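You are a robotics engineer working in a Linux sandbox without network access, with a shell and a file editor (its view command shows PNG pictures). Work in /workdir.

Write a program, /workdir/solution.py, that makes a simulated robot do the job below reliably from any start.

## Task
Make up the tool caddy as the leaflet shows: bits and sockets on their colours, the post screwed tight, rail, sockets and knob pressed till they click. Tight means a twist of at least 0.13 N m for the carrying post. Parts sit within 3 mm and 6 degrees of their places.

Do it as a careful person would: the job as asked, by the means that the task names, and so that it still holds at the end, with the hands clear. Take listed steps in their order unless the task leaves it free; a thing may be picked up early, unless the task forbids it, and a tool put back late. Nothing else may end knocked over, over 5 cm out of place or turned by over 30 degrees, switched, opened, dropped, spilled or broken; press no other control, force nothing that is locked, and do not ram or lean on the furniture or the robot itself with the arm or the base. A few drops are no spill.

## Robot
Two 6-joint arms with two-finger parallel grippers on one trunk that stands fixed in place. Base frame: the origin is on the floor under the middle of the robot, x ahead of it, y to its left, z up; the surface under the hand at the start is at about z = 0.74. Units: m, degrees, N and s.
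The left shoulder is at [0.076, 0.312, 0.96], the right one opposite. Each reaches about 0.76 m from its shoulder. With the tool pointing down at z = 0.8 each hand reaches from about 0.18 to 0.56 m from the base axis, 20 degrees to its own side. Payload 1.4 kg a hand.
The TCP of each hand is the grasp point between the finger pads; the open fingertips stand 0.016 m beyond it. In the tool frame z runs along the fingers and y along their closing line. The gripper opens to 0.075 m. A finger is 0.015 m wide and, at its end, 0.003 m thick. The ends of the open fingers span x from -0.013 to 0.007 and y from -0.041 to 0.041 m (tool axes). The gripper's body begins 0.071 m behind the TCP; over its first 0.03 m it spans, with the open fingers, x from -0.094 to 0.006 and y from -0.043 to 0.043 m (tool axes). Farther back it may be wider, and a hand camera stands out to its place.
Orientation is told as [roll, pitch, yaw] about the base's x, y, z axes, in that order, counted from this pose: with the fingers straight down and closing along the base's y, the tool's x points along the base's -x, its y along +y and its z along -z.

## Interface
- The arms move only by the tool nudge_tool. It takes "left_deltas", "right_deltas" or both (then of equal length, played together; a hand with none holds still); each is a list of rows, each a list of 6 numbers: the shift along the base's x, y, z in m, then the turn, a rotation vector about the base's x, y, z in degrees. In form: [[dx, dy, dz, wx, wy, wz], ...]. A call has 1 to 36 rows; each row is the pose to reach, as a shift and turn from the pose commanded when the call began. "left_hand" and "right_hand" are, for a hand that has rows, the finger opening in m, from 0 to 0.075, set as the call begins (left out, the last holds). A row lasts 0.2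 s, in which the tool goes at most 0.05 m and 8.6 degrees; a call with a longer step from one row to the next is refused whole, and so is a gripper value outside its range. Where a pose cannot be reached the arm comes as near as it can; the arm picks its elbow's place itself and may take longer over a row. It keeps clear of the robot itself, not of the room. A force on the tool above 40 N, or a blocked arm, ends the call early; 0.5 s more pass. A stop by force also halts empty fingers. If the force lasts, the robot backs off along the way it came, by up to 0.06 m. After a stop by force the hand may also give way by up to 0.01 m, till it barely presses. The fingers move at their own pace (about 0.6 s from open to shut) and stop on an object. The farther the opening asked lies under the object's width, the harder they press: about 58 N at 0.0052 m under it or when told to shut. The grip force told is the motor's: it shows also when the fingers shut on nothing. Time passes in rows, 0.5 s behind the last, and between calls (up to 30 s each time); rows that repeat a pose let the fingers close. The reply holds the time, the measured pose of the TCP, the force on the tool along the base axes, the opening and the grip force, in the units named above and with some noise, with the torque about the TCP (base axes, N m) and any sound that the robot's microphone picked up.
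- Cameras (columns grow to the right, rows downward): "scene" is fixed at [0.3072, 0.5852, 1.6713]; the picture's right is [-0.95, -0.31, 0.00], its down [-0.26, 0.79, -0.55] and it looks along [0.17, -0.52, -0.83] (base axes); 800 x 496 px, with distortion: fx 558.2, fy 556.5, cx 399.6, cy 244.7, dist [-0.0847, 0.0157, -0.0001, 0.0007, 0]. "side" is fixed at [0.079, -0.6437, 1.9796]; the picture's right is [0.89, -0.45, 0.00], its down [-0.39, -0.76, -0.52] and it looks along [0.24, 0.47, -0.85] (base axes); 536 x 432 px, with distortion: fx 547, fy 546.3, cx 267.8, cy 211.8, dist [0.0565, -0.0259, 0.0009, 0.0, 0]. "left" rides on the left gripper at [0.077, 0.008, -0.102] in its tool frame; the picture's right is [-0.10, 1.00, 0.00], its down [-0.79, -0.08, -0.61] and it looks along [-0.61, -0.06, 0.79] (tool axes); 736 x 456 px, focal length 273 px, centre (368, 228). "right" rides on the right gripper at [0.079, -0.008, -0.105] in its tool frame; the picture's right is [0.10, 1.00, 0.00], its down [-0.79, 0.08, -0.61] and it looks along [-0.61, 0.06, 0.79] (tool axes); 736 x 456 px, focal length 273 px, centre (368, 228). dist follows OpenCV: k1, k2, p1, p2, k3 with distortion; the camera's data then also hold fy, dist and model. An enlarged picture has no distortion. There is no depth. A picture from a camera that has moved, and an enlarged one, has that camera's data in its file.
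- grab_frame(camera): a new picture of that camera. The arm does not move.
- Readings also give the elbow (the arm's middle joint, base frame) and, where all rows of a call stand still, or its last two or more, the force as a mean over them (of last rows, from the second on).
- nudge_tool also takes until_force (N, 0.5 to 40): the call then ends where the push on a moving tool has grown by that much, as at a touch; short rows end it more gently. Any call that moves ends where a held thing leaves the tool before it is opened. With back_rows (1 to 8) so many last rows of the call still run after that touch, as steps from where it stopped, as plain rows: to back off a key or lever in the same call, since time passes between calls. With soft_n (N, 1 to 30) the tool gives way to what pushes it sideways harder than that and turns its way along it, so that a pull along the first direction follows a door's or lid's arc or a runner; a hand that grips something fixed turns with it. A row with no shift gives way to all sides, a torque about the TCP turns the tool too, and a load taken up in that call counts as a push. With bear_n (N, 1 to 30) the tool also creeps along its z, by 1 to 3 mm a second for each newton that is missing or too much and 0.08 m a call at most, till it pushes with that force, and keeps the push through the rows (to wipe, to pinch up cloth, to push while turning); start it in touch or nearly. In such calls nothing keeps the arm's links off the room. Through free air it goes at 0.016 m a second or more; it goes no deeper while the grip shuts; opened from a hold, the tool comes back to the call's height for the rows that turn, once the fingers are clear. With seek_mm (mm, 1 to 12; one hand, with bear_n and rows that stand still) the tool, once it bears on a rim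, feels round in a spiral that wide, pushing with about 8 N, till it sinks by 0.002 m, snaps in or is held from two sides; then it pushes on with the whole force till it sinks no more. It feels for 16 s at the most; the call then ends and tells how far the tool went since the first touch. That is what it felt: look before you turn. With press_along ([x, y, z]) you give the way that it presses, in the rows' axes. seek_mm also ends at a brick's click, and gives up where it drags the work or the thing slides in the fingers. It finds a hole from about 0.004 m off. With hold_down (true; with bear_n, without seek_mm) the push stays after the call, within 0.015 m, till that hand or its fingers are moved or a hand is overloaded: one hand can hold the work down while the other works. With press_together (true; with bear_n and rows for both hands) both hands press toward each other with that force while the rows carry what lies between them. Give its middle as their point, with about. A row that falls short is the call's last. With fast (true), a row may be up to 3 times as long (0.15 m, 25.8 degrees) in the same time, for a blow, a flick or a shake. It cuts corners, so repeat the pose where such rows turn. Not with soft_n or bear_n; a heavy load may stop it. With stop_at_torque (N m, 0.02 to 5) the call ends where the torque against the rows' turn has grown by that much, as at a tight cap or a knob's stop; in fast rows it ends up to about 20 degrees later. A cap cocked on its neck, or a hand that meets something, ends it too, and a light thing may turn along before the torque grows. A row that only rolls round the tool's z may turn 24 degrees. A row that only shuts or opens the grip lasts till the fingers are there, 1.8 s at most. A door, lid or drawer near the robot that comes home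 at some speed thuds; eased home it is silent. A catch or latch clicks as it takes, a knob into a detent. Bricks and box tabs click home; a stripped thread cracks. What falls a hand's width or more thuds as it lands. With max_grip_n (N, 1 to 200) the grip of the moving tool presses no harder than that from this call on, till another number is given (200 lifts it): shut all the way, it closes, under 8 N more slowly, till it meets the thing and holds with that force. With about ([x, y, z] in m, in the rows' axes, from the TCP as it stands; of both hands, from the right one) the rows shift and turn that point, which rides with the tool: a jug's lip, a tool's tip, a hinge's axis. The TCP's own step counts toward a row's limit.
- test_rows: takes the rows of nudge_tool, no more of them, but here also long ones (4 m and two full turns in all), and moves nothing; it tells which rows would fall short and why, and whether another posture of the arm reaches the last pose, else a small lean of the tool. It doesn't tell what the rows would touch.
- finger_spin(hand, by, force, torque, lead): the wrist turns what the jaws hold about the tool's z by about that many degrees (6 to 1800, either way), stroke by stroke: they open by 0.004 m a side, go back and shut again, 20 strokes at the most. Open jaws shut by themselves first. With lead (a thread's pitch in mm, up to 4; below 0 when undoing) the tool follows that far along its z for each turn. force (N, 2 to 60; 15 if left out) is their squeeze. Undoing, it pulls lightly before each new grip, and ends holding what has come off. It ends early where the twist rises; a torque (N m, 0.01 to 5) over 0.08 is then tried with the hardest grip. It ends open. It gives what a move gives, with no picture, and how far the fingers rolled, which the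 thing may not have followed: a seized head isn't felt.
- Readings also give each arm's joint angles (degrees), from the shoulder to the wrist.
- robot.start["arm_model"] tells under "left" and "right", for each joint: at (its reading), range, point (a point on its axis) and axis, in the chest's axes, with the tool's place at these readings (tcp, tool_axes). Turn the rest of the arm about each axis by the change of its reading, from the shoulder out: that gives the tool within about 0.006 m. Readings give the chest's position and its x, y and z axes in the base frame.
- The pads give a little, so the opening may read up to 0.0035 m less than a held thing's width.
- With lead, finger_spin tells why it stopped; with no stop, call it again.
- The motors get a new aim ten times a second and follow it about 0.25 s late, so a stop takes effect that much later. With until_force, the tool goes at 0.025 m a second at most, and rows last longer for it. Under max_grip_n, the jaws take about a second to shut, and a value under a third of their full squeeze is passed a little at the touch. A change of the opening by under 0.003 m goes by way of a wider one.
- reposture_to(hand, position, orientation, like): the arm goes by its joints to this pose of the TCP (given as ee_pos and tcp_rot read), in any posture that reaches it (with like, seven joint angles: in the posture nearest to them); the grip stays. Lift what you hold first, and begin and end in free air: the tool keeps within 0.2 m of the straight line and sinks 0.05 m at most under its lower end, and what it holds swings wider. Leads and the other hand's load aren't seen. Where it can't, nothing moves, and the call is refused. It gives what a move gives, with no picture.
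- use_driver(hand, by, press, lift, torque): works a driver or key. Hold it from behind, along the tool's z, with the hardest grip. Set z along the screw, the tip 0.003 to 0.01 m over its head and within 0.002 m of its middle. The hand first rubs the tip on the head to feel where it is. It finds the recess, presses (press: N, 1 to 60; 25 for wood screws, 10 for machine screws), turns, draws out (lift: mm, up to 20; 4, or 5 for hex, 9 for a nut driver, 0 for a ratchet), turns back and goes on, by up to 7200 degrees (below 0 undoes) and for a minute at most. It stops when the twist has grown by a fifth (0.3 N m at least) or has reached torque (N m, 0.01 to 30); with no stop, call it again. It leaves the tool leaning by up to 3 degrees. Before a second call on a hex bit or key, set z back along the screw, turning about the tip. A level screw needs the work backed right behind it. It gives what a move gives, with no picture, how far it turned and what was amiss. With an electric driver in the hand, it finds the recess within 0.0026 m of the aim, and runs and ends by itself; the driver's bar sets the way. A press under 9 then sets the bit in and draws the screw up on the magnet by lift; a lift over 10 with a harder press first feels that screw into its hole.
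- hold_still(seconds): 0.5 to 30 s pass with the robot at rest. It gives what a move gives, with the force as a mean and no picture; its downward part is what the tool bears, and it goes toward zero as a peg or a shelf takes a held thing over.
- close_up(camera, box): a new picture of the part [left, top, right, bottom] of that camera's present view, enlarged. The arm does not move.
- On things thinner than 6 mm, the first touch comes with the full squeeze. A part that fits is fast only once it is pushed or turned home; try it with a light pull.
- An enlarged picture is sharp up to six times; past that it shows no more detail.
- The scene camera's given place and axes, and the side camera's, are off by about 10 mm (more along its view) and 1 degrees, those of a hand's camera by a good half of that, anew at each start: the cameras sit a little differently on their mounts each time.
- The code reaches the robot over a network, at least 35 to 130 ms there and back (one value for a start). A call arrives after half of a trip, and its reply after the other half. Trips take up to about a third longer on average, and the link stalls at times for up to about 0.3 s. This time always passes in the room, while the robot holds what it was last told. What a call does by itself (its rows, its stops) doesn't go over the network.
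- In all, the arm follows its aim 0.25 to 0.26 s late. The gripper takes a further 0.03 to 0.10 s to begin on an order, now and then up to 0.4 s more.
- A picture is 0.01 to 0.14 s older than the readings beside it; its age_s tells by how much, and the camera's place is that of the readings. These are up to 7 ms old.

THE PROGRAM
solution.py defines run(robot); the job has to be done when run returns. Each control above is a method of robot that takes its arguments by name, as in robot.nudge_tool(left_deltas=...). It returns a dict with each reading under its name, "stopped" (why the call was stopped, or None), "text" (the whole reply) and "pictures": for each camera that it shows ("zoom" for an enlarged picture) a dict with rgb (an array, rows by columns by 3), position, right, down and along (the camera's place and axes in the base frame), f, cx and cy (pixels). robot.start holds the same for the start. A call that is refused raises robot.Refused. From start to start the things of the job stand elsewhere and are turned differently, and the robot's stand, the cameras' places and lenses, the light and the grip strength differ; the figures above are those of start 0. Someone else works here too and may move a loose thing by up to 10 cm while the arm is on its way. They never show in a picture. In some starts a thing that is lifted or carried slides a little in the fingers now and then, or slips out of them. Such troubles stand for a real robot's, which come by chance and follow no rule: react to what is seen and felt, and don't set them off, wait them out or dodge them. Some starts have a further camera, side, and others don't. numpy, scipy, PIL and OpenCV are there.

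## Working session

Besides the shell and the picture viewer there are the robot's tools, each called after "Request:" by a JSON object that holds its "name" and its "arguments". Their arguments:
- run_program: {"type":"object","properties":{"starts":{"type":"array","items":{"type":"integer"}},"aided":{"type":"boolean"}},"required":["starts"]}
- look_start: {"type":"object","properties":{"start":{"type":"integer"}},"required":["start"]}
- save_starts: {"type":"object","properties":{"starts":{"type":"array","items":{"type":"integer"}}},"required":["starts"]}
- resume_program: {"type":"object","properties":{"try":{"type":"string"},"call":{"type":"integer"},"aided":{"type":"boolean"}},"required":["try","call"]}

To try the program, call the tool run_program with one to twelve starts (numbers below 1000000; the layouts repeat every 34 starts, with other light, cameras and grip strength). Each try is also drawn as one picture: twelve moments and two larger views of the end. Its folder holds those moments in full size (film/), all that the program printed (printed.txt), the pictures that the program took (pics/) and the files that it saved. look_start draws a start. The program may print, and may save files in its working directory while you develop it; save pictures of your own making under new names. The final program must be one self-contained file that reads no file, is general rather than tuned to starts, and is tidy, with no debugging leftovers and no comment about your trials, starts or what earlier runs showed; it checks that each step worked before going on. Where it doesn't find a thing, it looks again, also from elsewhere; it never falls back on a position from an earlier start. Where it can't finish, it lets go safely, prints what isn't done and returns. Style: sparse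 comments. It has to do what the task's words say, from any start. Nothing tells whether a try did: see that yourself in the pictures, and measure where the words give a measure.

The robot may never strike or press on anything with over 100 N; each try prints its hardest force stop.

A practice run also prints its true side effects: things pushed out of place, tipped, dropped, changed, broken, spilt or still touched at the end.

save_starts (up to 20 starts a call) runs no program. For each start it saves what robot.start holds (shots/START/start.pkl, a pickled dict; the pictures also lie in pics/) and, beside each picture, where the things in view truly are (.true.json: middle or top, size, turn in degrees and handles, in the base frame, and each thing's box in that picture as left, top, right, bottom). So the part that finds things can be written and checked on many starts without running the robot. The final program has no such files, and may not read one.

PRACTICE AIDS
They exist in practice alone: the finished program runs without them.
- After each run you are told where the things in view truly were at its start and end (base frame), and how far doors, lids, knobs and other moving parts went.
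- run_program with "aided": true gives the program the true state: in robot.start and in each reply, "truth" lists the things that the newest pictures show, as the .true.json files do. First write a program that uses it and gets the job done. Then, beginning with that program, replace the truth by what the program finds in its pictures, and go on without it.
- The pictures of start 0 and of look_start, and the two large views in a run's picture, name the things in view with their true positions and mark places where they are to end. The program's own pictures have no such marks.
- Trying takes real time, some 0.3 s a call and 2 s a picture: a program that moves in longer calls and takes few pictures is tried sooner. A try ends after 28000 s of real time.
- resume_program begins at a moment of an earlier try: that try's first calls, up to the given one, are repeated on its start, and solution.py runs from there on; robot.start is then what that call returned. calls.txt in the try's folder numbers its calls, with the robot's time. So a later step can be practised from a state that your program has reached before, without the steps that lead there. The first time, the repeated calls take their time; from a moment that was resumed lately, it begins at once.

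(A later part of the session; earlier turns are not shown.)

```bash
cd /workdir/src; head -c 29000 job.py
```

```text
import numpy as np
from kin import *
from arm import *
from calib import *
from plan import *
from debug import *

WIDE = (108, 0, 628, 322)
# Stations of a hand: bearing (outwards from straight ahead), reach, height and lean.
SURVEY = np.array([(25, 0.27, 0.97, 12), (-20, 0.27, 0.97, 14), (-55, 0.32, 0.97, 14),
                   (-45, 0.45, 0.97, 22), (-12, 0.43, 0.97, 22), (20, 0.43, 0.97, 22)])
VARIANTS = np.array([(0, 0, 0, 0), (14, 0.02, -0.02, 4), (6, -0.04, -0.03, -6)])
PARK = (35, 0.25, 0.96, 0)
HAND = np.concatenate([apart(TIPS, 0.02)[::6], apart(TIPS, 0.06)[::6], apart(ROOTS, 0.05), BODY])
TIGHT = 0.24


class Stuck(Exception):
    """The job cannot go on."""


def station(arm, bearing, reach, z, lean):
    bearing = np.radians(bearing) * np.sign(ARM_Y[arm.hand])
    return frame(aim(bearing, np.radians(lean)), (0.06 + reach * np.cos(bearing), ARM_Y[arm.hand] + reach * np.sin(bearing), z))


def levelled(pose, z=None):
    return flat(*pose[:2, 3], pose[2, 3] if z is None else z, yaw_of(pose))


class Grasp:
    """A part in the fingers; hold is the hand's pose in the part's frame."""

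    def __init__(self, part, arm, step):
        hold = inv(part.pose) @ arm.pose
        off = hold @ inv(step.hold)
        spin = np.arctan2(off[1, 0] - off[0, 1], off[0, 0] + off[1, 1])
        if part.turns:
            spin = np.round(spin * part.turns / (2 * np.pi)) * 2 * np.pi / part.turns
        hold = frame(rot(2, -spin)) @ hold
        # The fingers square the part up and centre it as they shut.
        closing = step.hold[:3, 1]
        for _ in range(3):
            hold[:3, :3] = turn(np.cross(hold[:3, 1], closing)) @ hold[:3, :3]
        hold[:3, 3] -= closing * ((hold[:3, 3] - step.hold[:3, 3]) @ closing)
        self.thing, self.hold, self.width, self.opening = part, hold, step.width, arm.opening
        self.middle, self.failures, self.excess = step.hold[:3, 3], 0, 0
        part.held, part.handled, part.origin, part.refuted = True, True, part.pose, []

    def lost(self, tool):
        self.thing.lose(tool @ inv(self.hold))


class Approach:
    """Moves the held part about a place. Strokes are x, y, z in mm, turns in degrees and forces, in that place's axes."""

    def __init__(self, arm, goal, start):
        self.arm, self.hold, self.clicks = arm, arm.grasp.hold, arm.clicks
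        self.place = goal @ inv(self.hold)
        self.start_at(start)

    def start_at(self, start):
        arm, self.shift = self.arm, np.zeros(2)
        free = arm.settle(self.hand(start), near=0.001, tries=3) < 0.006
        self.lead = free * (arm.order - (2 * arm.q + arm.joints(self.hand(start))) / 3)

    def hand(self, stroke):
        return self.place @ twist(np.r_[np.r_[stroke[:2] + self.shift, stroke[2]] * MM, np.radians(stroke[3:6])]) @ self.hold

    @property
    def at(self):
        return (inv(self.place) @ self.arm.pose @ inv(self.hold))[:3, 3] / MM

    @property
    def spot(self):
        return np.clip(self.at[:2], -4, 4)

    @property
    def clicked(self):
        return self.arm.clicks > self.clicks

    def go(self, *strokes, **options):
        strokes = np.array(strokes, float)
        stopped = self.arm.push(np.array([self.hand(s) for s in strokes]), strokes[:, 6:] @ self.place[:3, :3].T, self.lead, **options)
        log('   go', strokes[-1, [0, 1, 2, 8]].round(1), sh(inv(self.place) @ self.arm.pose @ inv(self.hold)), 'CLICK' * self.clicked)  #dbg
        keep('go', stroke=strokes[-1], at=self.at, click=self.clicked)  #dbg
        return stopped

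    def land(self, spot, rim, tilt=(0, 0)):
        """Come down lightly on the rim; gives how far from the spot."""
        self.go(stroke(*spot, rim + 11, tilt), stroke(*spot, rim - 2, tilt), stroke(*spot, rim - 2, tilt, down=1.7))
        if self.at[2] > rim + 6:
            self.arm.grasp.excess = self.at[2] - rim
            self.arm.grasp.failures += 1
            self.lift(self.at[2])
            raise Trouble('it lands too high')
        return self.at[:2] - spot

    def hook_in(self, part):
        """Dip one corner of a bar into its pocket, slide it into the pocket's corner and lay it flat."""
        corners = np.random.default_rng(self.arm.grasp.failures).permutation([(1, 1), (1, -1), (-1, 1), (-1, -1)])
        tilts = np.degrees(corners[:, ::-1] * (-1.4, 2.8) * MM / part.shape.hi[1::-1])
        reachable = np.flatnonzero([self.arm.room(self.hand(stroke(0, 0, part.depth, tilt))) > 0 for tilt in tilts])
        if not len(reachable):
            reachable, tilts = np.arange(4), tilts / 2
        for k in np.resize(reachable, 6):
            corner, (roll, pitch) = corners[k], tilts[k]
            slide, rim, sway = 2.3 * corner, part.depth, np.degrees(MM / part.shape.hi[0])
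            off = self.land(corner * (-4.5, -4), rim + 2, (roll, pitch))
            if abs(off).max() < 2.7:
                self.go(stroke(0, 0, rim - 3, (roll, pitch), slide, 2),
                        *[stroke(0, 0, rim - 4, (roll, 0), slide, 2, yaw) for yaw in (0, sway + 0.5, -sway - 0.5)],
                        stroke(0, 0, 2, (0, 0), slide / 2, 3), stroke(0, 0, 0, down=4))
                if self.at[2] < 3:
                    return True
            self.lift(rim)
            self.shift -= 0.6 * np.clip(off, -3.5, 3.5)
        return False

    def rub_in(self, part):
        """Land on the seat and rub to and fro, a little farther along each time, till the part drops in; then press it home."""
        rim, sway, way = part.depth - 1, 0.9 * (part.turns > 0), 0
        for k in range(4):
            off = self.land((part.bias, 0), part.depth)
            rim, way = np.clip(self.at[2], rim, part.depth + 2.5), -way or -np.copysign(1, off[0])
            wide = min(1.8 + 0.5 * (k // 2 + self.arm.grasp.failures), 3.3)
            for x in part.bias + way * np.arange(7):
                if self.has_dropped(rim) or way * (self.at[0] - part.bias) > wide:
                    break
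                self.go(*[stroke(x, side * wide, part.depth - 3, (0, 0), (0, 1.1 * side), 1.8, side * sway) for side in (way, -way)],
                        stroke(x, 0, part.depth - 3, down=2), speed=0.1)
            if self.has_dropped(rim) and self.press_home(part, rim):
                return True
            self.lift(part.depth)
            self.shift -= 0.5 * off
        return False

    def has_dropped(self, rim):
        if rim - 2.4 < self.at[2] < rim - 1.2:
            self.go(stroke(*self.spot, rim - 6, down=2.2))
        return self.clicked or self.at[2] < rim - 2.4

    def press_home(self, part, rim):
        if part.turns and not part.snaps:
            self.start_at(stroke(0, 0, 3.5))
        spot = self.spot
        for force in (4, 8, 12, 16, 21) if part.snaps else (3, 6):
            stopped = self.go(stroke(*spot, 0, down=force), may_stop=True)
            home = self.clicked and self.at[2] < 2.5 if part.snaps else self.at[2] < part.rest + 1.5
            if home or stopped or self.at[2] > rim - 2.4:
                break
        home = self.at[2] < part.rest + part.play + 2.5 * self.clicked
        if home and part.snaps and not self.clicked and self.arm.grasp.failures < 2:
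            self.lift(part.depth)
            raise Trouble('it does not click')
        return home

    def lift(self, rim):
        self.go(stroke(*self.spot, rim + 11))


def stroke(x, y, z, tilt=(0, 0), slide=(0, 0), down=0, yaw=0):
    return np.array([x, y, z, *tilt, yaw, *slide, -down])


class Job:
    def __init__(self, robot):
        self.robot, self.world = robot, World()
        self.arms = [Arm(robot, hand) for hand in ARM_Y]
        self.out, self.stale, self.tray_moved = None, False, False
        self.tours = self.unheard = self.rolls = 0

    def look(self, arm, points=None, margin=20):
        """A picture from the hand, enlarged round the points if any are given."""
        box = WIDE
        if points is not None:
            seen = put(inv(arm.camera(arm.q)), points)
            uv = seen[:, :2] / np.maximum(seen[:, 2:], 0.03) * arm.lens[0] + arm.lens[1]
            size = 2 * arm.lens[1]
            lo, hi = np.clip(uv.min(0) - margin, 0, size), np.clip(uv.max(0) + margin, 0, size)
            half = size / 2 * np.clip(((hi - lo) / size).max(), 0.25, 1)
            middle = np.clip((lo + hi) / 2, half, size - half)
            box = (*(middle - half), *(middle + half))
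        for _ in range(3):
            before = arm.camera(arm.q)
            view = View(self.robot.close_up(camera=arm.hand, box=[int(round(v)) for v in box])['pictures']['zoom'], arm)
            if np.linalg.norm(small(inv(before) @ view.pose) * (1, 1, 1, 0.2, 0.2, 0.2)) < 0.002:
                break
            log('   still moving')  #dbg
            arm.play(arm.order[None])
        return view

    def travel(self, arm, goal, opening=None):
        """Go up, over and down to a pose, no higher than the way needs."""
        if self.out is not arm:
            self.park()
        self.out, arm.bound_for = arm, goal
        points, here, grasp = HAND, arm.true(arm.order), arm.grasp
        if grasp:
            points = np.concatenate([points, put(inv(grasp.hold), footprint(grasp.thing))])
        relief = Relief(self.world.known(), 32)
        lowest = 0.95 if self.stale else min(here[2, 3], goal[2, 3], 0.98)
        for z in np.arange(lowest, 0.99, 0.015):
            up, down = arm.column(here, z), arm.column(goal, z)[::-1]
            way = arm.true(np.linspace(up[-1], down[0], 25))
            gap = np.minimum(relief.gaps(way, points, 32)[0], relief.gaps(arm.motor(way), MOTOR, 32)[0]).min()
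            if gap > 28 and (arm.room(way).min() > 0 or z > 0.88):
                break
        if z > here[2, 3] + 0.003:
            arm.follow(up[1:], 0.7 if grasp else 1.0)
        arm.follow(down[:1], 1.0 if grasp else 1.8, None if grasp else opening, 1)
        arm.expect(down[0])
        if z > goal[2, 3] + 0.003:
            arm.follow(down[1:], 0.7, rest=1)
            arm.expect(down[-1])

    def park(self):
        if self.out is not None:
            self.travel(self.out, station(self.out, *PARK), 0.0)
            self.out = None

    def views_from(self, arm, poses, points=None):
        views = []
        for pose in poses:
            try:
                self.travel(arm, pose, 0.0)
                views.append(self.look(arm, points))
            except Trouble as trouble:
                print('A view is left out:', trouble)
        return views

    def views_round(self, point, radius, count):
        """Pictures of one place from several sides."""
        points = point + radius * np.array([(1, 0, 0), (-1, 0, 0), (0, 1, 0), (0, -1, 0)])
        arm = min(self.arms, key=lambda arm: abs(point[1] - ARM_Y[arm.hand]) - 0.15 * (arm is self.out) + bool(arm.grasp))
        return self.views_from(arm, [arm.true(q) for q in varied_postures(arm, points, count)])

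    def tour(self):
        """Pictures of the whole table, from a little elsewhere each time."""
        places = SURVEY + VARIANTS[self.tours % len(VARIANTS)]
        self.tours += 1
        arms = sorted(self.arms, key=lambda arm: arm is not self.out)
        return [view for arm in arms for view in self.views_from(arm, [station(arm, *place) for place in places])]

    def balance(self, views):
        for arm in self.arms:
            own = [view for view in views if view.arm is arm]
            gains = neutral_gains(own)
            arm.gains = arm.gains * gains
            log('gains', arm.gains)  #dbg
            for view in own:
                view.image = balanced(view.image, gains)

    def spot_base(self, views):
        """Sightings of the base, wherever it is; the best one first."""
        base = self.world.base
        guesses = sorted(((*guess_base(view, base), view) for view in views), key=lambda guess: -guess[0])
        return [seen for merit, pose, view in guesses if merit > 0.4 for seen in sight_base(view, base, pose, [3, 3, 8, 3.5, 3.5, 1.5])]

    def survey(self):
        """Calibrate both arms on the base, and find all things."""
        base = self.world.base
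        for arm in self.arms:
            arm.follow([arm.joints(station(arm, *PARK))], 2, 0)
        for _ in range(3):
            views = self.tour()
            self.balance(views)
            sightings = self.spot_base(views)
            if not sightings:
                continue
            base.pose = calibrate(self.arms, sightings, levelled(sightings[0][0].pose @ sightings[0][1].pose, TABLE))
            for arm in self.arms[::-1]:
                postures = telling_postures(arm, base.pose, 8)
                near = self.views_from(arm, [arm.true(q) for q in postures], put(base.pose, base.shape.corners()))
                views, sightings = views + near, sightings + self.spot_base(near)
            self.park()
            first = sightings
            for spread in ([2, 2, 2, 0.5, 0.5, 0.5], [1, 1, 1, 0.25, 0.25, 0.25], None):
                base.pose = calibrate(self.arms, sightings, base.pose)
                for view in views:
                    view.place()
                log('sightings', [sum(view.arm is arm for view, _ in sightings) for arm in self.arms])  #dbg
                if spread:
                    sightings = [seen for view in views for seen in sight_base(view, base, base.pose, spread)]
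            strays = sum(np.linalg.norm(put(view.pose @ seen.pose, DOTS) - put(base.pose, DOTS)) > 0.012 for view, seen in first)
            log('strays', strays, len(first))  #dbg
            if strays < 4 and min(sum(view.arm is arm for view, _ in sightings) for arm in self.arms) >= 6:
                return self.world.take_stock(views)
            for arm in self.arms:
                arm.errors = SAG.copy()
        raise Stuck('the base is not to be seen clearly')

    def find_base(self, views):
        world, base = self.world, self.world.base
        found = Fit(base.pose)
        for view in world.best_views(base, base.pose, views, 3) + sorted(views, key=lambda view: -guess_base(view, base, [0])[0])[:2]:
            if found.support < 0.85:
                found = max(found, world.fit_base(view), key=lambda f: f.support - 10 / (f.count + 1))
        log('find base %.2f' % found.support, sh(inv(base.pose) @ found.pose))  #dbg
        if found.support < 0.65:
            raise Trouble('the base is not to be seen')
        world.move_base(levelled(found.pose, TABLE))

    def review(self, wanted):
        """Look over the table again, and closely where the wanted parts were last seen."""
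        self.stale, views = True, []
        for part in [part for part in wanted if part.last is not None][:2]:
            views += self.views_round(np.r_[part.last[:2, 3], TABLE + 0.015], 0.05 + 0.02 * part.searches, 3)
        views += self.tour()
        self.find_base(views)
        self.world.take_stock(views)
        self.stale = False

    def sight_caddy(self, view, about):
        """The base's pose as the hand sees it from where it now is."""
        world, was, found = self.world, self.world.base.pose, self.world.fit_base(view, about)
        log('   base %.2f %d' % (found.support, found.count), sh(inv(was) @ found.pose))  #dbg
        if found.support < (0.55 if colour_score([view], world.base.shape, found.pose[None])[0] > 0.25 else 0.68):
            self.stale = True
            raise Trouble('the base is not where it was')
        world.move_base(levelled(found.pose, TABLE))
        if np.linalg.norm(put(was, about) - put(found.pose, about)) > 0.012:
            raise Trouble('the base has shifted')
        return found.pose

    def sight_part(self, part, view):
        """Correct a part's pose by a close picture, or mark the part as missing."""
        was = part.pose
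        sure, pose = self.world.examine(part, was, [view], 3, 0.4)
        for doubts in [(8, 1)] + [(4, 0.4, 5)] * (part in self.world.bits):
            if sure < 0.5:
                rival = self.world.examine(part, was, [view], *doubts)
                sure, pose = rival if rival[0] > sure + 0.05 else (sure, pose)
        log('   sight %.2f' % sure, sh(inv(was) @ pose))  #dbg
        if part in self.world.sockets and not part.upright:
            rival = self.world.examine(part, pose @ frame(rot(0, np.pi), 2 * part.shape.middle), [view], 3, 0.4)
            log('   other end %.2f' % rival[0], was[:3, 2].round(2))  #dbg
            sure, pose = rival if rival[0] > sure + 0.05 + 0.1 * pose[2, 2] else (sure, pose)
        if sure < (0.13 if part is self.world.driver else 0.22) - 0.03 * len(part.refuted):
            part.refuted.append(was)
            part.lose(was)
            raise Trouble('it is not where it was')
        part.pose = pose
        if np.linalg.norm(small(inv(was) @ pose) * (1, 1, 1, 0, 0, 0.06 * bool(part.turns))) > 0.009:
            raise Trouble('it has shifted')

    def take(self, thing, step):
        """Look at a thing from close by and shut the fingers on it."""
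        arm, was, point = step.arm, thing.pose, step.grasp[:3, 3]
        arm.tip[1, 3] = np.median(arm.tips_seen)
        log('take', thing.name, arm.hand, '%.1f' % step.merit, 'final' if step.final else 'staging', 'tilt %.0f' % np.degrees(np.arccos(min(1, -step.grasp[2, 2]))), was[:3, 3].round(3))  #dbg
        self.travel(arm, raised(step.grasp, 0.05), step.opening)
        view = self.look(arm, put(was, thing.shape.corners()), 40)
        keep('take', name=thing.name, hand=arm.hand, pose=was)  #dbg
        if thing is self.world.base or thing.fitted:
            self.sight_caddy(view, put(inv(self.world.base.pose), point) * (1, 1, 0))
        elif thing in self.world.parts:
            self.sight_part(thing, view)
        turned = yaw_of(thing.pose @ inv(was)) if thing.turns or not thing.upright else 0
        grasp = flat(*put(thing.pose @ inv(was), point), turned) @ frame(None, -point) @ step.grasp
        if arm.room(grasp) < -0.02:
            raise Trouble('it is out of reach this way')
        arm.settle(raised(grasp, 0.025), 0.5, 0.0015, 3)
        arm.settle(raised(grasp, 0.012), 0.3, 0.001, 3)
        if arm.settle(grasp, 0.25, 0.001) < 0.0045:
            arm.grip(0)
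            log('   grip %.1f of %.1f' % (arm.opening * 1e3, step.width * 1e3), sh(inv(grasp) @ arm.pose))  #dbg
            if (-0.007 if thing is self.world.driver else -0.004) < arm.opening - step.width < 0.0018:
                return
            arm.grip(step.opening)
        self.stale = True
        raise Trouble('the fingers did not get round it')

    def pick(self, part, step):
        self.take(part, step)
        if part is self.world.driver and step.arm.opening < step.width - 0.002 and self.rolls < 6:
            self.roll_flat(part, step)
            raise Trouble('it lay on a side of its handle')
        step.arm.grasp = Grasp(part, step.arm, step)

    def roll_flat(self, part, step):
        """Turn a gripped part a little about its length, each time the other way, and let it settle."""
        arm, axis = step.arm, frame(part.pose[:3, :3], part.middle)
        self.rolls += 1
        rolls = np.radians([16, 12, 9]) * (-1) ** self.rolls
        goals = raised(axis @ frame(rot(0, rolls)) @ inv(axis) @ arm.pose, 0.007)
        clear = rate(arm, goals, step.opening, Relief(self.world.known(part))) > NO / 2
        try:
            if clear.any():
                arm.rise(0.008, 0.3)
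                arm.settle(goals[clear.argmax()], near=0.001, tries=3)
        finally:
            self.let_go(arm, step.opening)

    def see_hold(self, arm):
        """Measure how the part lies in the fingers; gives the view, with the part as one of the hand's own bodies."""
        view, grasp = self.look(arm), arm.grasp
        part = grasp.thing
        found = self.world.fit_held(view, part, grasp.hold)
        log('   held %.2f %d' % (found.support, found.count), sh(grasp.hold @ inv(view.tool) @ found.pose))  #dbg
        keep('held', name=part.name, hand=arm.hand, prior=grasp.hold, hold=inv(found.pose) @ view.tool, support=found.support)  #dbg
        hold = inv(found.pose) @ view.tool
        swung = hold[2, :3] @ grasp.hold[2, :3] < 0.99
        if found.support > (0.45 if part.turns else 0.75 if swung else 0.55):
            grasp.hold = hold
        if found.support > 0.75:
            arm.tips_seen.append(arm.tip[1, 3] + put(inv(hold), grasp.middle)[1])
            log('   tip %.1f' % (arm.tips_seen[-1] * 1e3))  #dbg
        view.own.append((part.shape, view.tool @ inv(grasp.hold)))
        return view

    def let_go(self, arm, opening):
        if arm.grasp:
            arm.grasp.thing.held, arm.grasp = False, None
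        arm.follow([arm.q], 0.5, may_stop=True)
        arm.grip(opening)
        if abs(arm.pose[2, 1]) > 0.5:
            arm.line(arm.true(arm.order) @ frame(None, (0, 0, -0.02)), 0.2)
        arm.rise(0.05)

    def hover(self, arm, target, height):
        """Bring the held part over a place and measure its hold there."""
        hold = arm.grasp.hold
        self.travel(arm, raised(target @ hold, height))
        view = self.see_hold(arm)
        if np.linalg.norm(small(inv(hold) @ arm.grasp.hold) * (1, 1, 1, 0.05, 0.05, 0.05)) > 0.009:
            raise Trouble('it has slid in the fingers')
        return view

    def set_down(self, step):
        """Lower the held part on to a place. Twice the same early touch means that it hangs low in the fingers."""
        arm, grasp = step.arm, step.arm.grasp
        self.hover(arm, step.target, 0.035)
        up = step.target[2, :3]
        approach = Approach(arm, step.target @ grasp.hold, np.r_[(10 + grasp.excess) * up, np.zeros(6)])
        for height in np.arange(grasp.excess - 4, -13, -8):
            approach.go(np.r_[height * up, 0, 0, 0, -up])
            if approach.at @ up < 2.5 or approach.at @ up > height + 10:
                break
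        early = approach.at @ up
        if early > 6 and abs(early - grasp.excess) > 7 and grasp.failures < 6:
            grasp.excess, self.stale = early, True
            raise Trouble('it touches too early')
        grasp.thing.pose = frame(None, approach.place[:3, :3] @ approach.at * (MM, MM, 0)) @ step.target
        self.let_go(arm, grasp.width + 0.016)
        if early > 6 or 0.1 < abs(step.target[2, 2]) < 0.99:
            grasp.thing.lose(grasp.thing.pose)

    def drag_base(self, step):
        arm, base = step.arm, self.world.base
        self.take(base, step)
        hold = inv(base.pose) @ arm.pose
        try:
            arm.line(step.target @ hold, 0.3)
            for _ in range(2):
                arm.line(frame(None, arm.miss(step.target @ hold)[:3]) @ arm.true(arm.order), 0.2)
        finally:
            self.world.move_base(levelled(arm.pose @ inv(hold), TABLE))
            self.let_go(arm, step.opening)
        arm.rise(0.05)
        self.sight_caddy(self.look(arm), np.zeros(3))

    def drag_tray(self, tray, step):
        self.take(tray, step)
        self.tray_moved = self.stale = True
        try:
            step.arm.line(step.target @ inv(tray.pose) @ step.arm.true(step.arm.order), 0.2)
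        finally:
            self.let_go(step.arm, step.opening)

    def line_up(self, step):
        """Measure a held part and its seat in one picture; gives the hand's pose with the part seated."""
        arm, world, part = step.arm, self.world, step.arm.grasp.thing
        spin = inv(world.base.pose @ part.seat) @ step.target
        view = self.hover(arm, step.target, (part.depth + 17) * MM)
        base, carrier = self.sight_caddy(view, part.seat[:3, 3]), part.carrier
        seat = base @ part.seat
        if carrier:
            spread = [1, 1, 0.5, 0.05, 0.05, 0.4 * carrier.turns]
            found = fit([view], carrier.shape, base @ carrier.seat, spread, world.bodies(carrier, world.base), put(inv(carrier.seat), part.seat[:3, 3]))
            log('   carrier %.2f %d' % (found.support, found.count), sh(inv(base @ carrier.seat) @ found.pose))  #dbg
            if found.support > 0.6 and found.count > 60 and arm.grasp.failures % 3 != 2:
                seat = found.pose @ inv(carrier.seat) @ part.seat
        step.target = world.base.pose @ part.seat @ spin
        goal = seat @ spin @ arm.grasp.hold
        keep('goal', name=part.name, hand=arm.hand, base=base, seat=seat, goal=goal, tool=view.tool)  #dbg
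        if arm.room(goal) < -0.02 or np.linalg.norm(arm.miss(goal)[:2]) > 0.02:
            raise Trouble('its seat has shifted')
        return goal

    def tighten(self):
        """One step towards having the post tight; tells whether it is."""
        post = self.world.post
        if not post.fitted:
            self.bring_to_seat(post)
        elif (step := plan_screw(self.world, self.arms)) is None:
            self.draw_base_near()
        else:
            self.take(post, step)
            try:
                post.fast = self.screw(step.arm, step.hold, step.width + 0.012)
            finally:
                self.let_go(step.arm, step.opening)
            if not post.fast:
                post.lose(post.pose)
        return post.fast

    def screw(self, arm, hold, opening):
        """Turn the post, stroke by stroke, till the twist shows that it is tight."""
        post = levelled(arm.pose @ inv(hold))

        def hand(angles, z):
            return levelled(post, z) @ frame(rot(2, angles)) @ hold

        def limit(way):
            angles = way * np.radians(np.arange(0, 200, 4))
            fine = (arm.room(hand(angles, None)) > 0.06) & (abs(arm.joints(hand(angles, None))[:, 5]) < 1.7)
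            return angles[max(fine.argmin() - 1, 0)]

        first, last, angle, turned, free, felt, careful = limit(1), limit(-1), 0.0, 0.0, [0.05], [0], False
        log('   strokes', np.degrees([first, last]))  #dbg
        while turned < np.radians(2200) and first - last > 0.5 and arm.opening > 0.016:
            if angle - last < 0.04:
                arm.follow([arm.q], 0.5)
                arm.grip(opening)
                z = TABLE + DECK * MM + 0.002
                arm.follow(arm.joints(hand(np.linspace(angle, first, 12), z)), 1.5)
                arm.settle(hand(first, z), near=0.0008)
                arm.grip(0)
                angle = first
            end, z = angle - 0.04 if careful else last, (arm.pose @ inv(hold))[2, 3] - 0.005
            limits = {} if careful else {'stop_at_torque': 0.17}
            stopped = arm.follow(arm.joints(hand(np.linspace(angle, end, 12)[1:], z)), 0.6, rest=2, may_stop=True, **limits)
            if stopped:
                end = angle + wrap(yaw_of(inv(post) @ arm.pose @ inv(hold)) - (angle + end) / 2) + (end - angle) / 2
            turned, angle = turned + max(angle - end, 0.04), end
            felt.append(0 if stopped else arm.torque - np.median(free))
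            log('   turn %.0f %.0f' % tuple(np.degrees([turned, angle])), arm.torque, (inv(post) @ arm.pose @ inv(hold))[:3, 3].round(4) * 1e3)  #dbg
            if np.mean(felt[-2:]) > TIGHT:
                return True
            if not stopped and not careful:
                free.append(arm.torque)
            careful = bool(stopped) or felt[-1] > 0.08
        return False

    def seat(self, step):
        arm, world = step.arm, self.world
        part, width = arm.grasp.thing, arm.grasp.width
        approach = Approach(arm, self.line_up(step), stroke(0, 0, part.depth + 9))
        if not (approach.hook_in if part in (world.level, world.holder) else approach.rub_in)(part):
            raise Trouble('it does not go in')
        part.pose, part.fitted, part.fast = world.base.pose @ part.seat, True, approach.clicked
        self.let_go(arm, width + 0.008)
        view = self.look(arm)
        self.sight_caddy(view, part.seat[:3, 3])
        if not self.looks_seated(part, [view]) and not part.fast:
            self.confirm([part], self.views_round(part.middle, 0.04, 3))

    def looks_seated(self, part, views):
        world = self.world
        seat = world.base.pose @ part.seat
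        sure, pose = world.examine(part, seat, views, 2, 1.5)
        log('   seated', part.name, '%.2f' % sure, sh(inv(seat) @ pose))  #dbg
        return sure > 0.3 and world.at_seat(part, pose)

    def confirm(self, parts, views):
        """Mark those of the parts as loose that the views do not show on their seats."""
        self.find_base(views)
        for part in parts:
            if not self.looks_seated(part, views):
                part.lose(part.pose)

    def bring_to_seat(self, part):
        """One step on a part's way; tells whether it is fitted."""
        if part.fitted:
            return True
        if part.held:
            arm = next(arm for arm in self.arms if arm.grasp)
            step = self.next_place(arm, arm.grasp.failures < 3)
        else:
            step = plan_step(self.world, part, self.arms)
            if step is None:
                return self.make_room(part)
            if len(step.arm.shunned) > 2 and self.sweep_in(part):
                return False
            self.pick(part, step)
       
```

```bash
cd /workdir/src; tail -c +29001 job.py
```

```text
 if step.final:
            self.seat(step)
        else:
            self.set_down(step)
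        return part.fitted

    def next_place(self, arm, to_seat):
        arm.grasp.failures += 1
        step = plan_place(self.world, arm, to_seat)
        if step is None:
            raise Stuck('there is no place for the ' + arm.grasp.thing.name)
        return step

    def move_aside(self, part, keep_off):
        step = plan_step(self.world, part, self.arms, Relief(keep_off))
        if step:
            self.pick(part, step)
            self.set_down(step)
        return step is not None

    def sweep_in(self, part):
        """One step towards pushing a far part nearer with the holder; tells whether there is a way to."""
        found = plan_sweep(self.world, part, self.arms)
        if found is None:
            return False
        step, shift = found
        self.pick(self.world.holder, step)
        if step.final:
            arm, start = step.arm, step.target @ step.hold
            log('sweep', part.name, step.hold[:3, 3].round(3), start[:3, 3].round(3), shift.round(3))  #dbg
            run_up = RUN_UP * shift / np.linalg.norm(shift)
            arm.rise(0.04)
            self.see_hold(arm)
            self.travel(arm, raised(start, 0.05))
            arm.settle(raised(start, 0.025), 0.5, 0.0015, 3)
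            arm.settle(start, 0.25, 0.001, 3)
            part.pose = part.origin = frame(None, shift - run_up) @ part.pose
            part.handled, part.refuted = True, []
            for move in (shift, -run_up):
                arm.line(frame(None, move) @ arm.true(arm.order), 0.15)
            step = self.next_place(arm, False)
        self.set_down(step)
        return True

    def make_room(self, part):
        """Clear a part's neighbour away, or else draw a tray, the part or the base nearer."""
        def circle(radius):
            return [Thing('room', [lathe([(0, radius / MM), (9, radius / MM)], 'mixed')]).at(frame(None, part.middle))]

        if any(self.move_aside(other, circle(max(0.09, gap + 0.05))) for other, gap in in_the_way(self.world, part, self.arms)):
            return
        if not self.tray_moved and (found := plan_tray(self.world, part, self.arms)):
            self.drag_tray(*found)
        elif not self.sweep_in(part) and self.draw_base_near():
            self.move_aside(part, circle(0.09))
            part.lose(part.pose)

    def draw_base_near(self):
        """One step towards having the base in easy reach; tells whether it is there."""
        world = self.world
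        step, blocking = plan_drag(world, self.arms)
        if step is None:
            return True
        log('drag', step.target[:2, 3] - world.base.pose[:2, 3], [part.name for part in blocking])  #dbg
        keep_off = [world.base.at(pose) for pose in between(world.base.pose, step.target, 4)]
        if not any(self.move_aside(part, keep_off) for part in blocking):
            self.drag_base(step)
        return False

    def press_again(self, part):
        step = plan_step(self.world, part, self.arms)
        if step is None or not step.final:
            return
        arm = step.arm
        try:
            self.take(part, step)
        except Trouble:
            part.lose(part.pose)
            raise
        pose, lead = arm.pose, arm.order - arm.q
        try:
            for force in (5, 10, 14):
                arm.push(pose[None], np.array([(0, 0, -force)]), lead)
        finally:
            self.let_go(arm, step.width + 0.008)

    def secure(self):
        """Press the snapped parts again, the latest first, while fewer clicks hold than there are parts."""
        snapped = [part for part in self.world.parts if part.snaps and part.fitted]

        def missing():
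            return len(snapped) - sum(arm.clicks for arm in self.arms) - self.unheard

        for part in snapped[::-1]:
            if missing() > 0:
                log('press again', part.name, missing())  #dbg
                self.press_again(part)
        self.unheard += missing()
        return True

    def persist(self, thing, attempt):
        """Repeat an attempt till it is done, looking for what has gone astray in between."""
        for arm in self.arms:
            arm.shunned = []
        for _ in range(18):
            wanted = [part for part in self.world.parts if part.pose is None and part.searches < 3]
            busy = [arm for arm in self.arms if arm.grasp and arm.grasp.thing is not thing]
            try:
                if self.stale or wanted:
                    self.review(wanted)
                elif thing.pose is None:
                    raise Stuck(f'the {thing.name} is not to be found')
                elif busy:
                    self.set_down(self.next_place(busy[0], False))
                elif attempt():
                    return checkpoint(self, thing.name)  #dbg
                    return
            except Trouble as trouble:
                print(f'{thing.name}: {trouble}')
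                log('TROUBLE', thing.name, trouble)  #dbg
                if self.out:
                    self.out.shunned.append(self.out.bound_for)
        raise Stuck(f'the {thing.name} cannot be put in place')

    def inspect(self):
        world = self.world
        self.confirm([part for part in world.parts if part.fitted and not part.fast], self.views_round(world.base.middle, 0.09, 4))
        return True

    def assemble(self):
        """Fit all parts, look the caddy over, and go back to what is amiss."""
        world, given_up = self.world, []
        self.persist(world.base, self.draw_base_near)
        for _ in range(3):
            for part in world.parts:
                if part.done or given_up.count(part) > 1 or part.carrier and not part.carrier.done:
                    continue
                try:
                    part.searches = 0
                    self.persist(part, self.tighten if part is world.post else lambda: self.bring_to_seat(part))
                    self.persist(world.base, self.secure)
                except Stuck as reason:
                    print(reason)
                    log('STUCK', reason)  #dbg
                    given_up.append(part)
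            self.persist(world.base, self.inspect)
            if all(part.done for part in world.parts):
                return

    def withdraw(self):
        """Put down what is held and take the hands away."""
        self.stale = False
        for arm in self.arms:
            for _ in range(7):
                try:
                    if arm.grasp:
                        self.set_down(self.next_place(arm, False))
                except (Trouble, Stuck) as trouble:
                    print(trouble)
        try:
            for arm in self.arms:
                if arm.grasp:
                    self.let_go(arm, arm.grasp.width + 0.016)
            self.park()
        except Trouble as trouble:
            print(trouble)


def run(robot):
    robot = Rec(robot)  #dbg
    job = Job(robot)
    LOG.job = job  #dbg
    try:
        job.survey()
        checkpoint(job, 'survey')  #dbg
        if MODE == 'survey': return  #dbg
        job.assemble()
    except Exception as reason:
        print('Stopping:', reason)
        import traceback; log('STOP', reason, '' if isinstance(reason, (Stuck, Trouble)) else traceback.format_exc())  #dbg
    job.withdraw()
    undone = [part.name for part in job.world.parts if not part.done]
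    print('Not done: ' + ', '.join(undone) if undone else 'The caddy is made up.')
```

```bash
cd /workdir; ls *.py | tr '\n' ' '; cat t74.py; cat x24.py; cat build.py
```

```text
ana.py bench.py build.py cal0.py cal1.py cal2.py cal3.py cal4.py ck.py dbgp.py dev.py dims.py dl.py e.py e1.py e2.py e3.py e4.py e5.py e6.py e7.py e8.py e_.py ed.py ev.py exp.py fr.py mem.py mont.py o1.py o2.py o3.py o4.py o5.py o6.py off.py ov.py p1.py p2.py pv.py snd.py solution.py st.py t1.py t10.py t11.py t12.py t13.py t14.py t15.py t16.py t17.py t18.py t19.py t2.py t20.py t21.py t22.py t23.py t24.py t25.py t26.py t27.py t28.py t29.py t3.py t30.py t31.py t32.py t33.py t34.py t35.py t36.py t37.py t38.py t39.py t4.py t40.py t41.py t42.py t43.py t44.py t45.py t46.py t47.py t48.py t49.py t5.py t50.py t51.py t52.py t53.py t54.py t55.py t56.py t57.py t58.py t59.py t6.py t60.py t61.py t62.py t63.py t64.py t65.py t66.py t67.py t68.py t69.py t7.py t70.py t71.py t72.py t73.py t74.py t8.py t9.py tj.py tr.py truth.py x20.py x21.py x22.py x23.py x24.py xr.py from t33 import *
J=at('runs/047_start180',420); W,arms=J.world,J.arms
for p,ph in [(W.rail,None),(W.rail,90),(W.rail,134),(W.level,90),(W.level,180),(W.holder,-90),(W.holder,180)]:
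    keep=p.pose; 
    if p is not W.rail: W.rail.pose=None
    if ph: p.pose=frame(None,(.5,-.23,.744))@p.tilted(np.radians(ph))[3]
    t0=time.time(); s=plan_step(W,p,arms); print(p.name,ph,np.degrees(p.toppled),s and (say(s),s.width,s.target[:3,3].round(3),s.target[2,:3].round(2),(s.target@s.hold)[2].round(3)),round(time.time()-t0)); p.pose=keep
def run(robot):
    import traceback
    robot = Rec(robot); job = Job(robot); LOG.job = job; W = job.world
    job.survey(); checkpoint(job, 'survey')
    job.persist(W.base, job.draw_base_near)
    for part in (W.level, W.rail, W.holder):
        count = [0]
        def spoil():
            if part.toppled or count[0] > 1: return True
            if not part.held:
                step = plan_step(W, part, job.arms, Relief([])); job.pick(part, step)
            arm = job.out; g = arm.grasp; count[0] += 1
            relief = Relief(W.known())
            P = np.array([raised(p, .035) @ s @ frame(rot(0, r)) for p in resting_places(W, part, [arm], relief, part.middle) for s in Holds(part).spins for r in (-1.05, 1.05)])
            T = P[rate(arm, P @ g.hold, g.width + .03, relief).argmax()]
            job.travel(arm, raised(T, .03) @ g.hold); arm.settle(T @ frame(rot(0, .4 * np.sign(T[2, 1]))) @ g.hold, tries=2)
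            arm.grasp = None; arm.grip(g.width + .02); arm.line(arm.true(arm.order) @ frame(None, (0, 0, -.04)), 2); arm.rise(.06); part.lose(T)
        try:
            job.persist(part, spoil); log('SPOILT', part.name, part.pose[2, :3].round(2))
            job.persist(part, lambda: job.bring_to_seat(part))
        except Exception as reason:
            log('STOP', reason, '' if isinstance(reason, (Stuck, Trouble)) else traceback.format_exc())
    job.withdraw()
# python3 build.py final | dev [MODE] [extra.py]
import re, sys
final = sys.argv[1] == 'final'
out = []
for name in ['kin'] + ['debug'] * (not final) + ['arm', 'shapes', 'parts', 'vision', 'calib', 'world', 'plan', 'job']:
    lines = [l for l in open(f'/workdir/src/{name}.py').read().split('\n') if not re.match(r'(import|from) ', l) and not (final and l.endswith('#dbg'))]
    out.append('\n'.join(lines).strip('\n'))
head = '''"""Makes up the tool caddy: calibrates the arms on the base, finds each part with the hand cameras and fits it."""
import copy

import cv2
import numpy as np
from scipy.optimize import linear_sum_assignment
from scipy.spatial import ConvexHull
from scipy.spatial.transform import Rotation as Rot

'''
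if not final:
    head = "import os; os.environ['OMP_NUM_THREADS'] = os.environ['OPENBLAS_NUM_THREADS'] = '1'\n" + head + "import pickle, time\nMODE = %r\n" % (sys.argv[2] if len(sys.argv) > 2 else '')
    if sys.argv[-1].endswith('.py'): out.append(open(sys.argv[-1]).read())
open('/workdir/solution.py', 'w').write(head + '\n\n\n'.join(out) + '\n')
```

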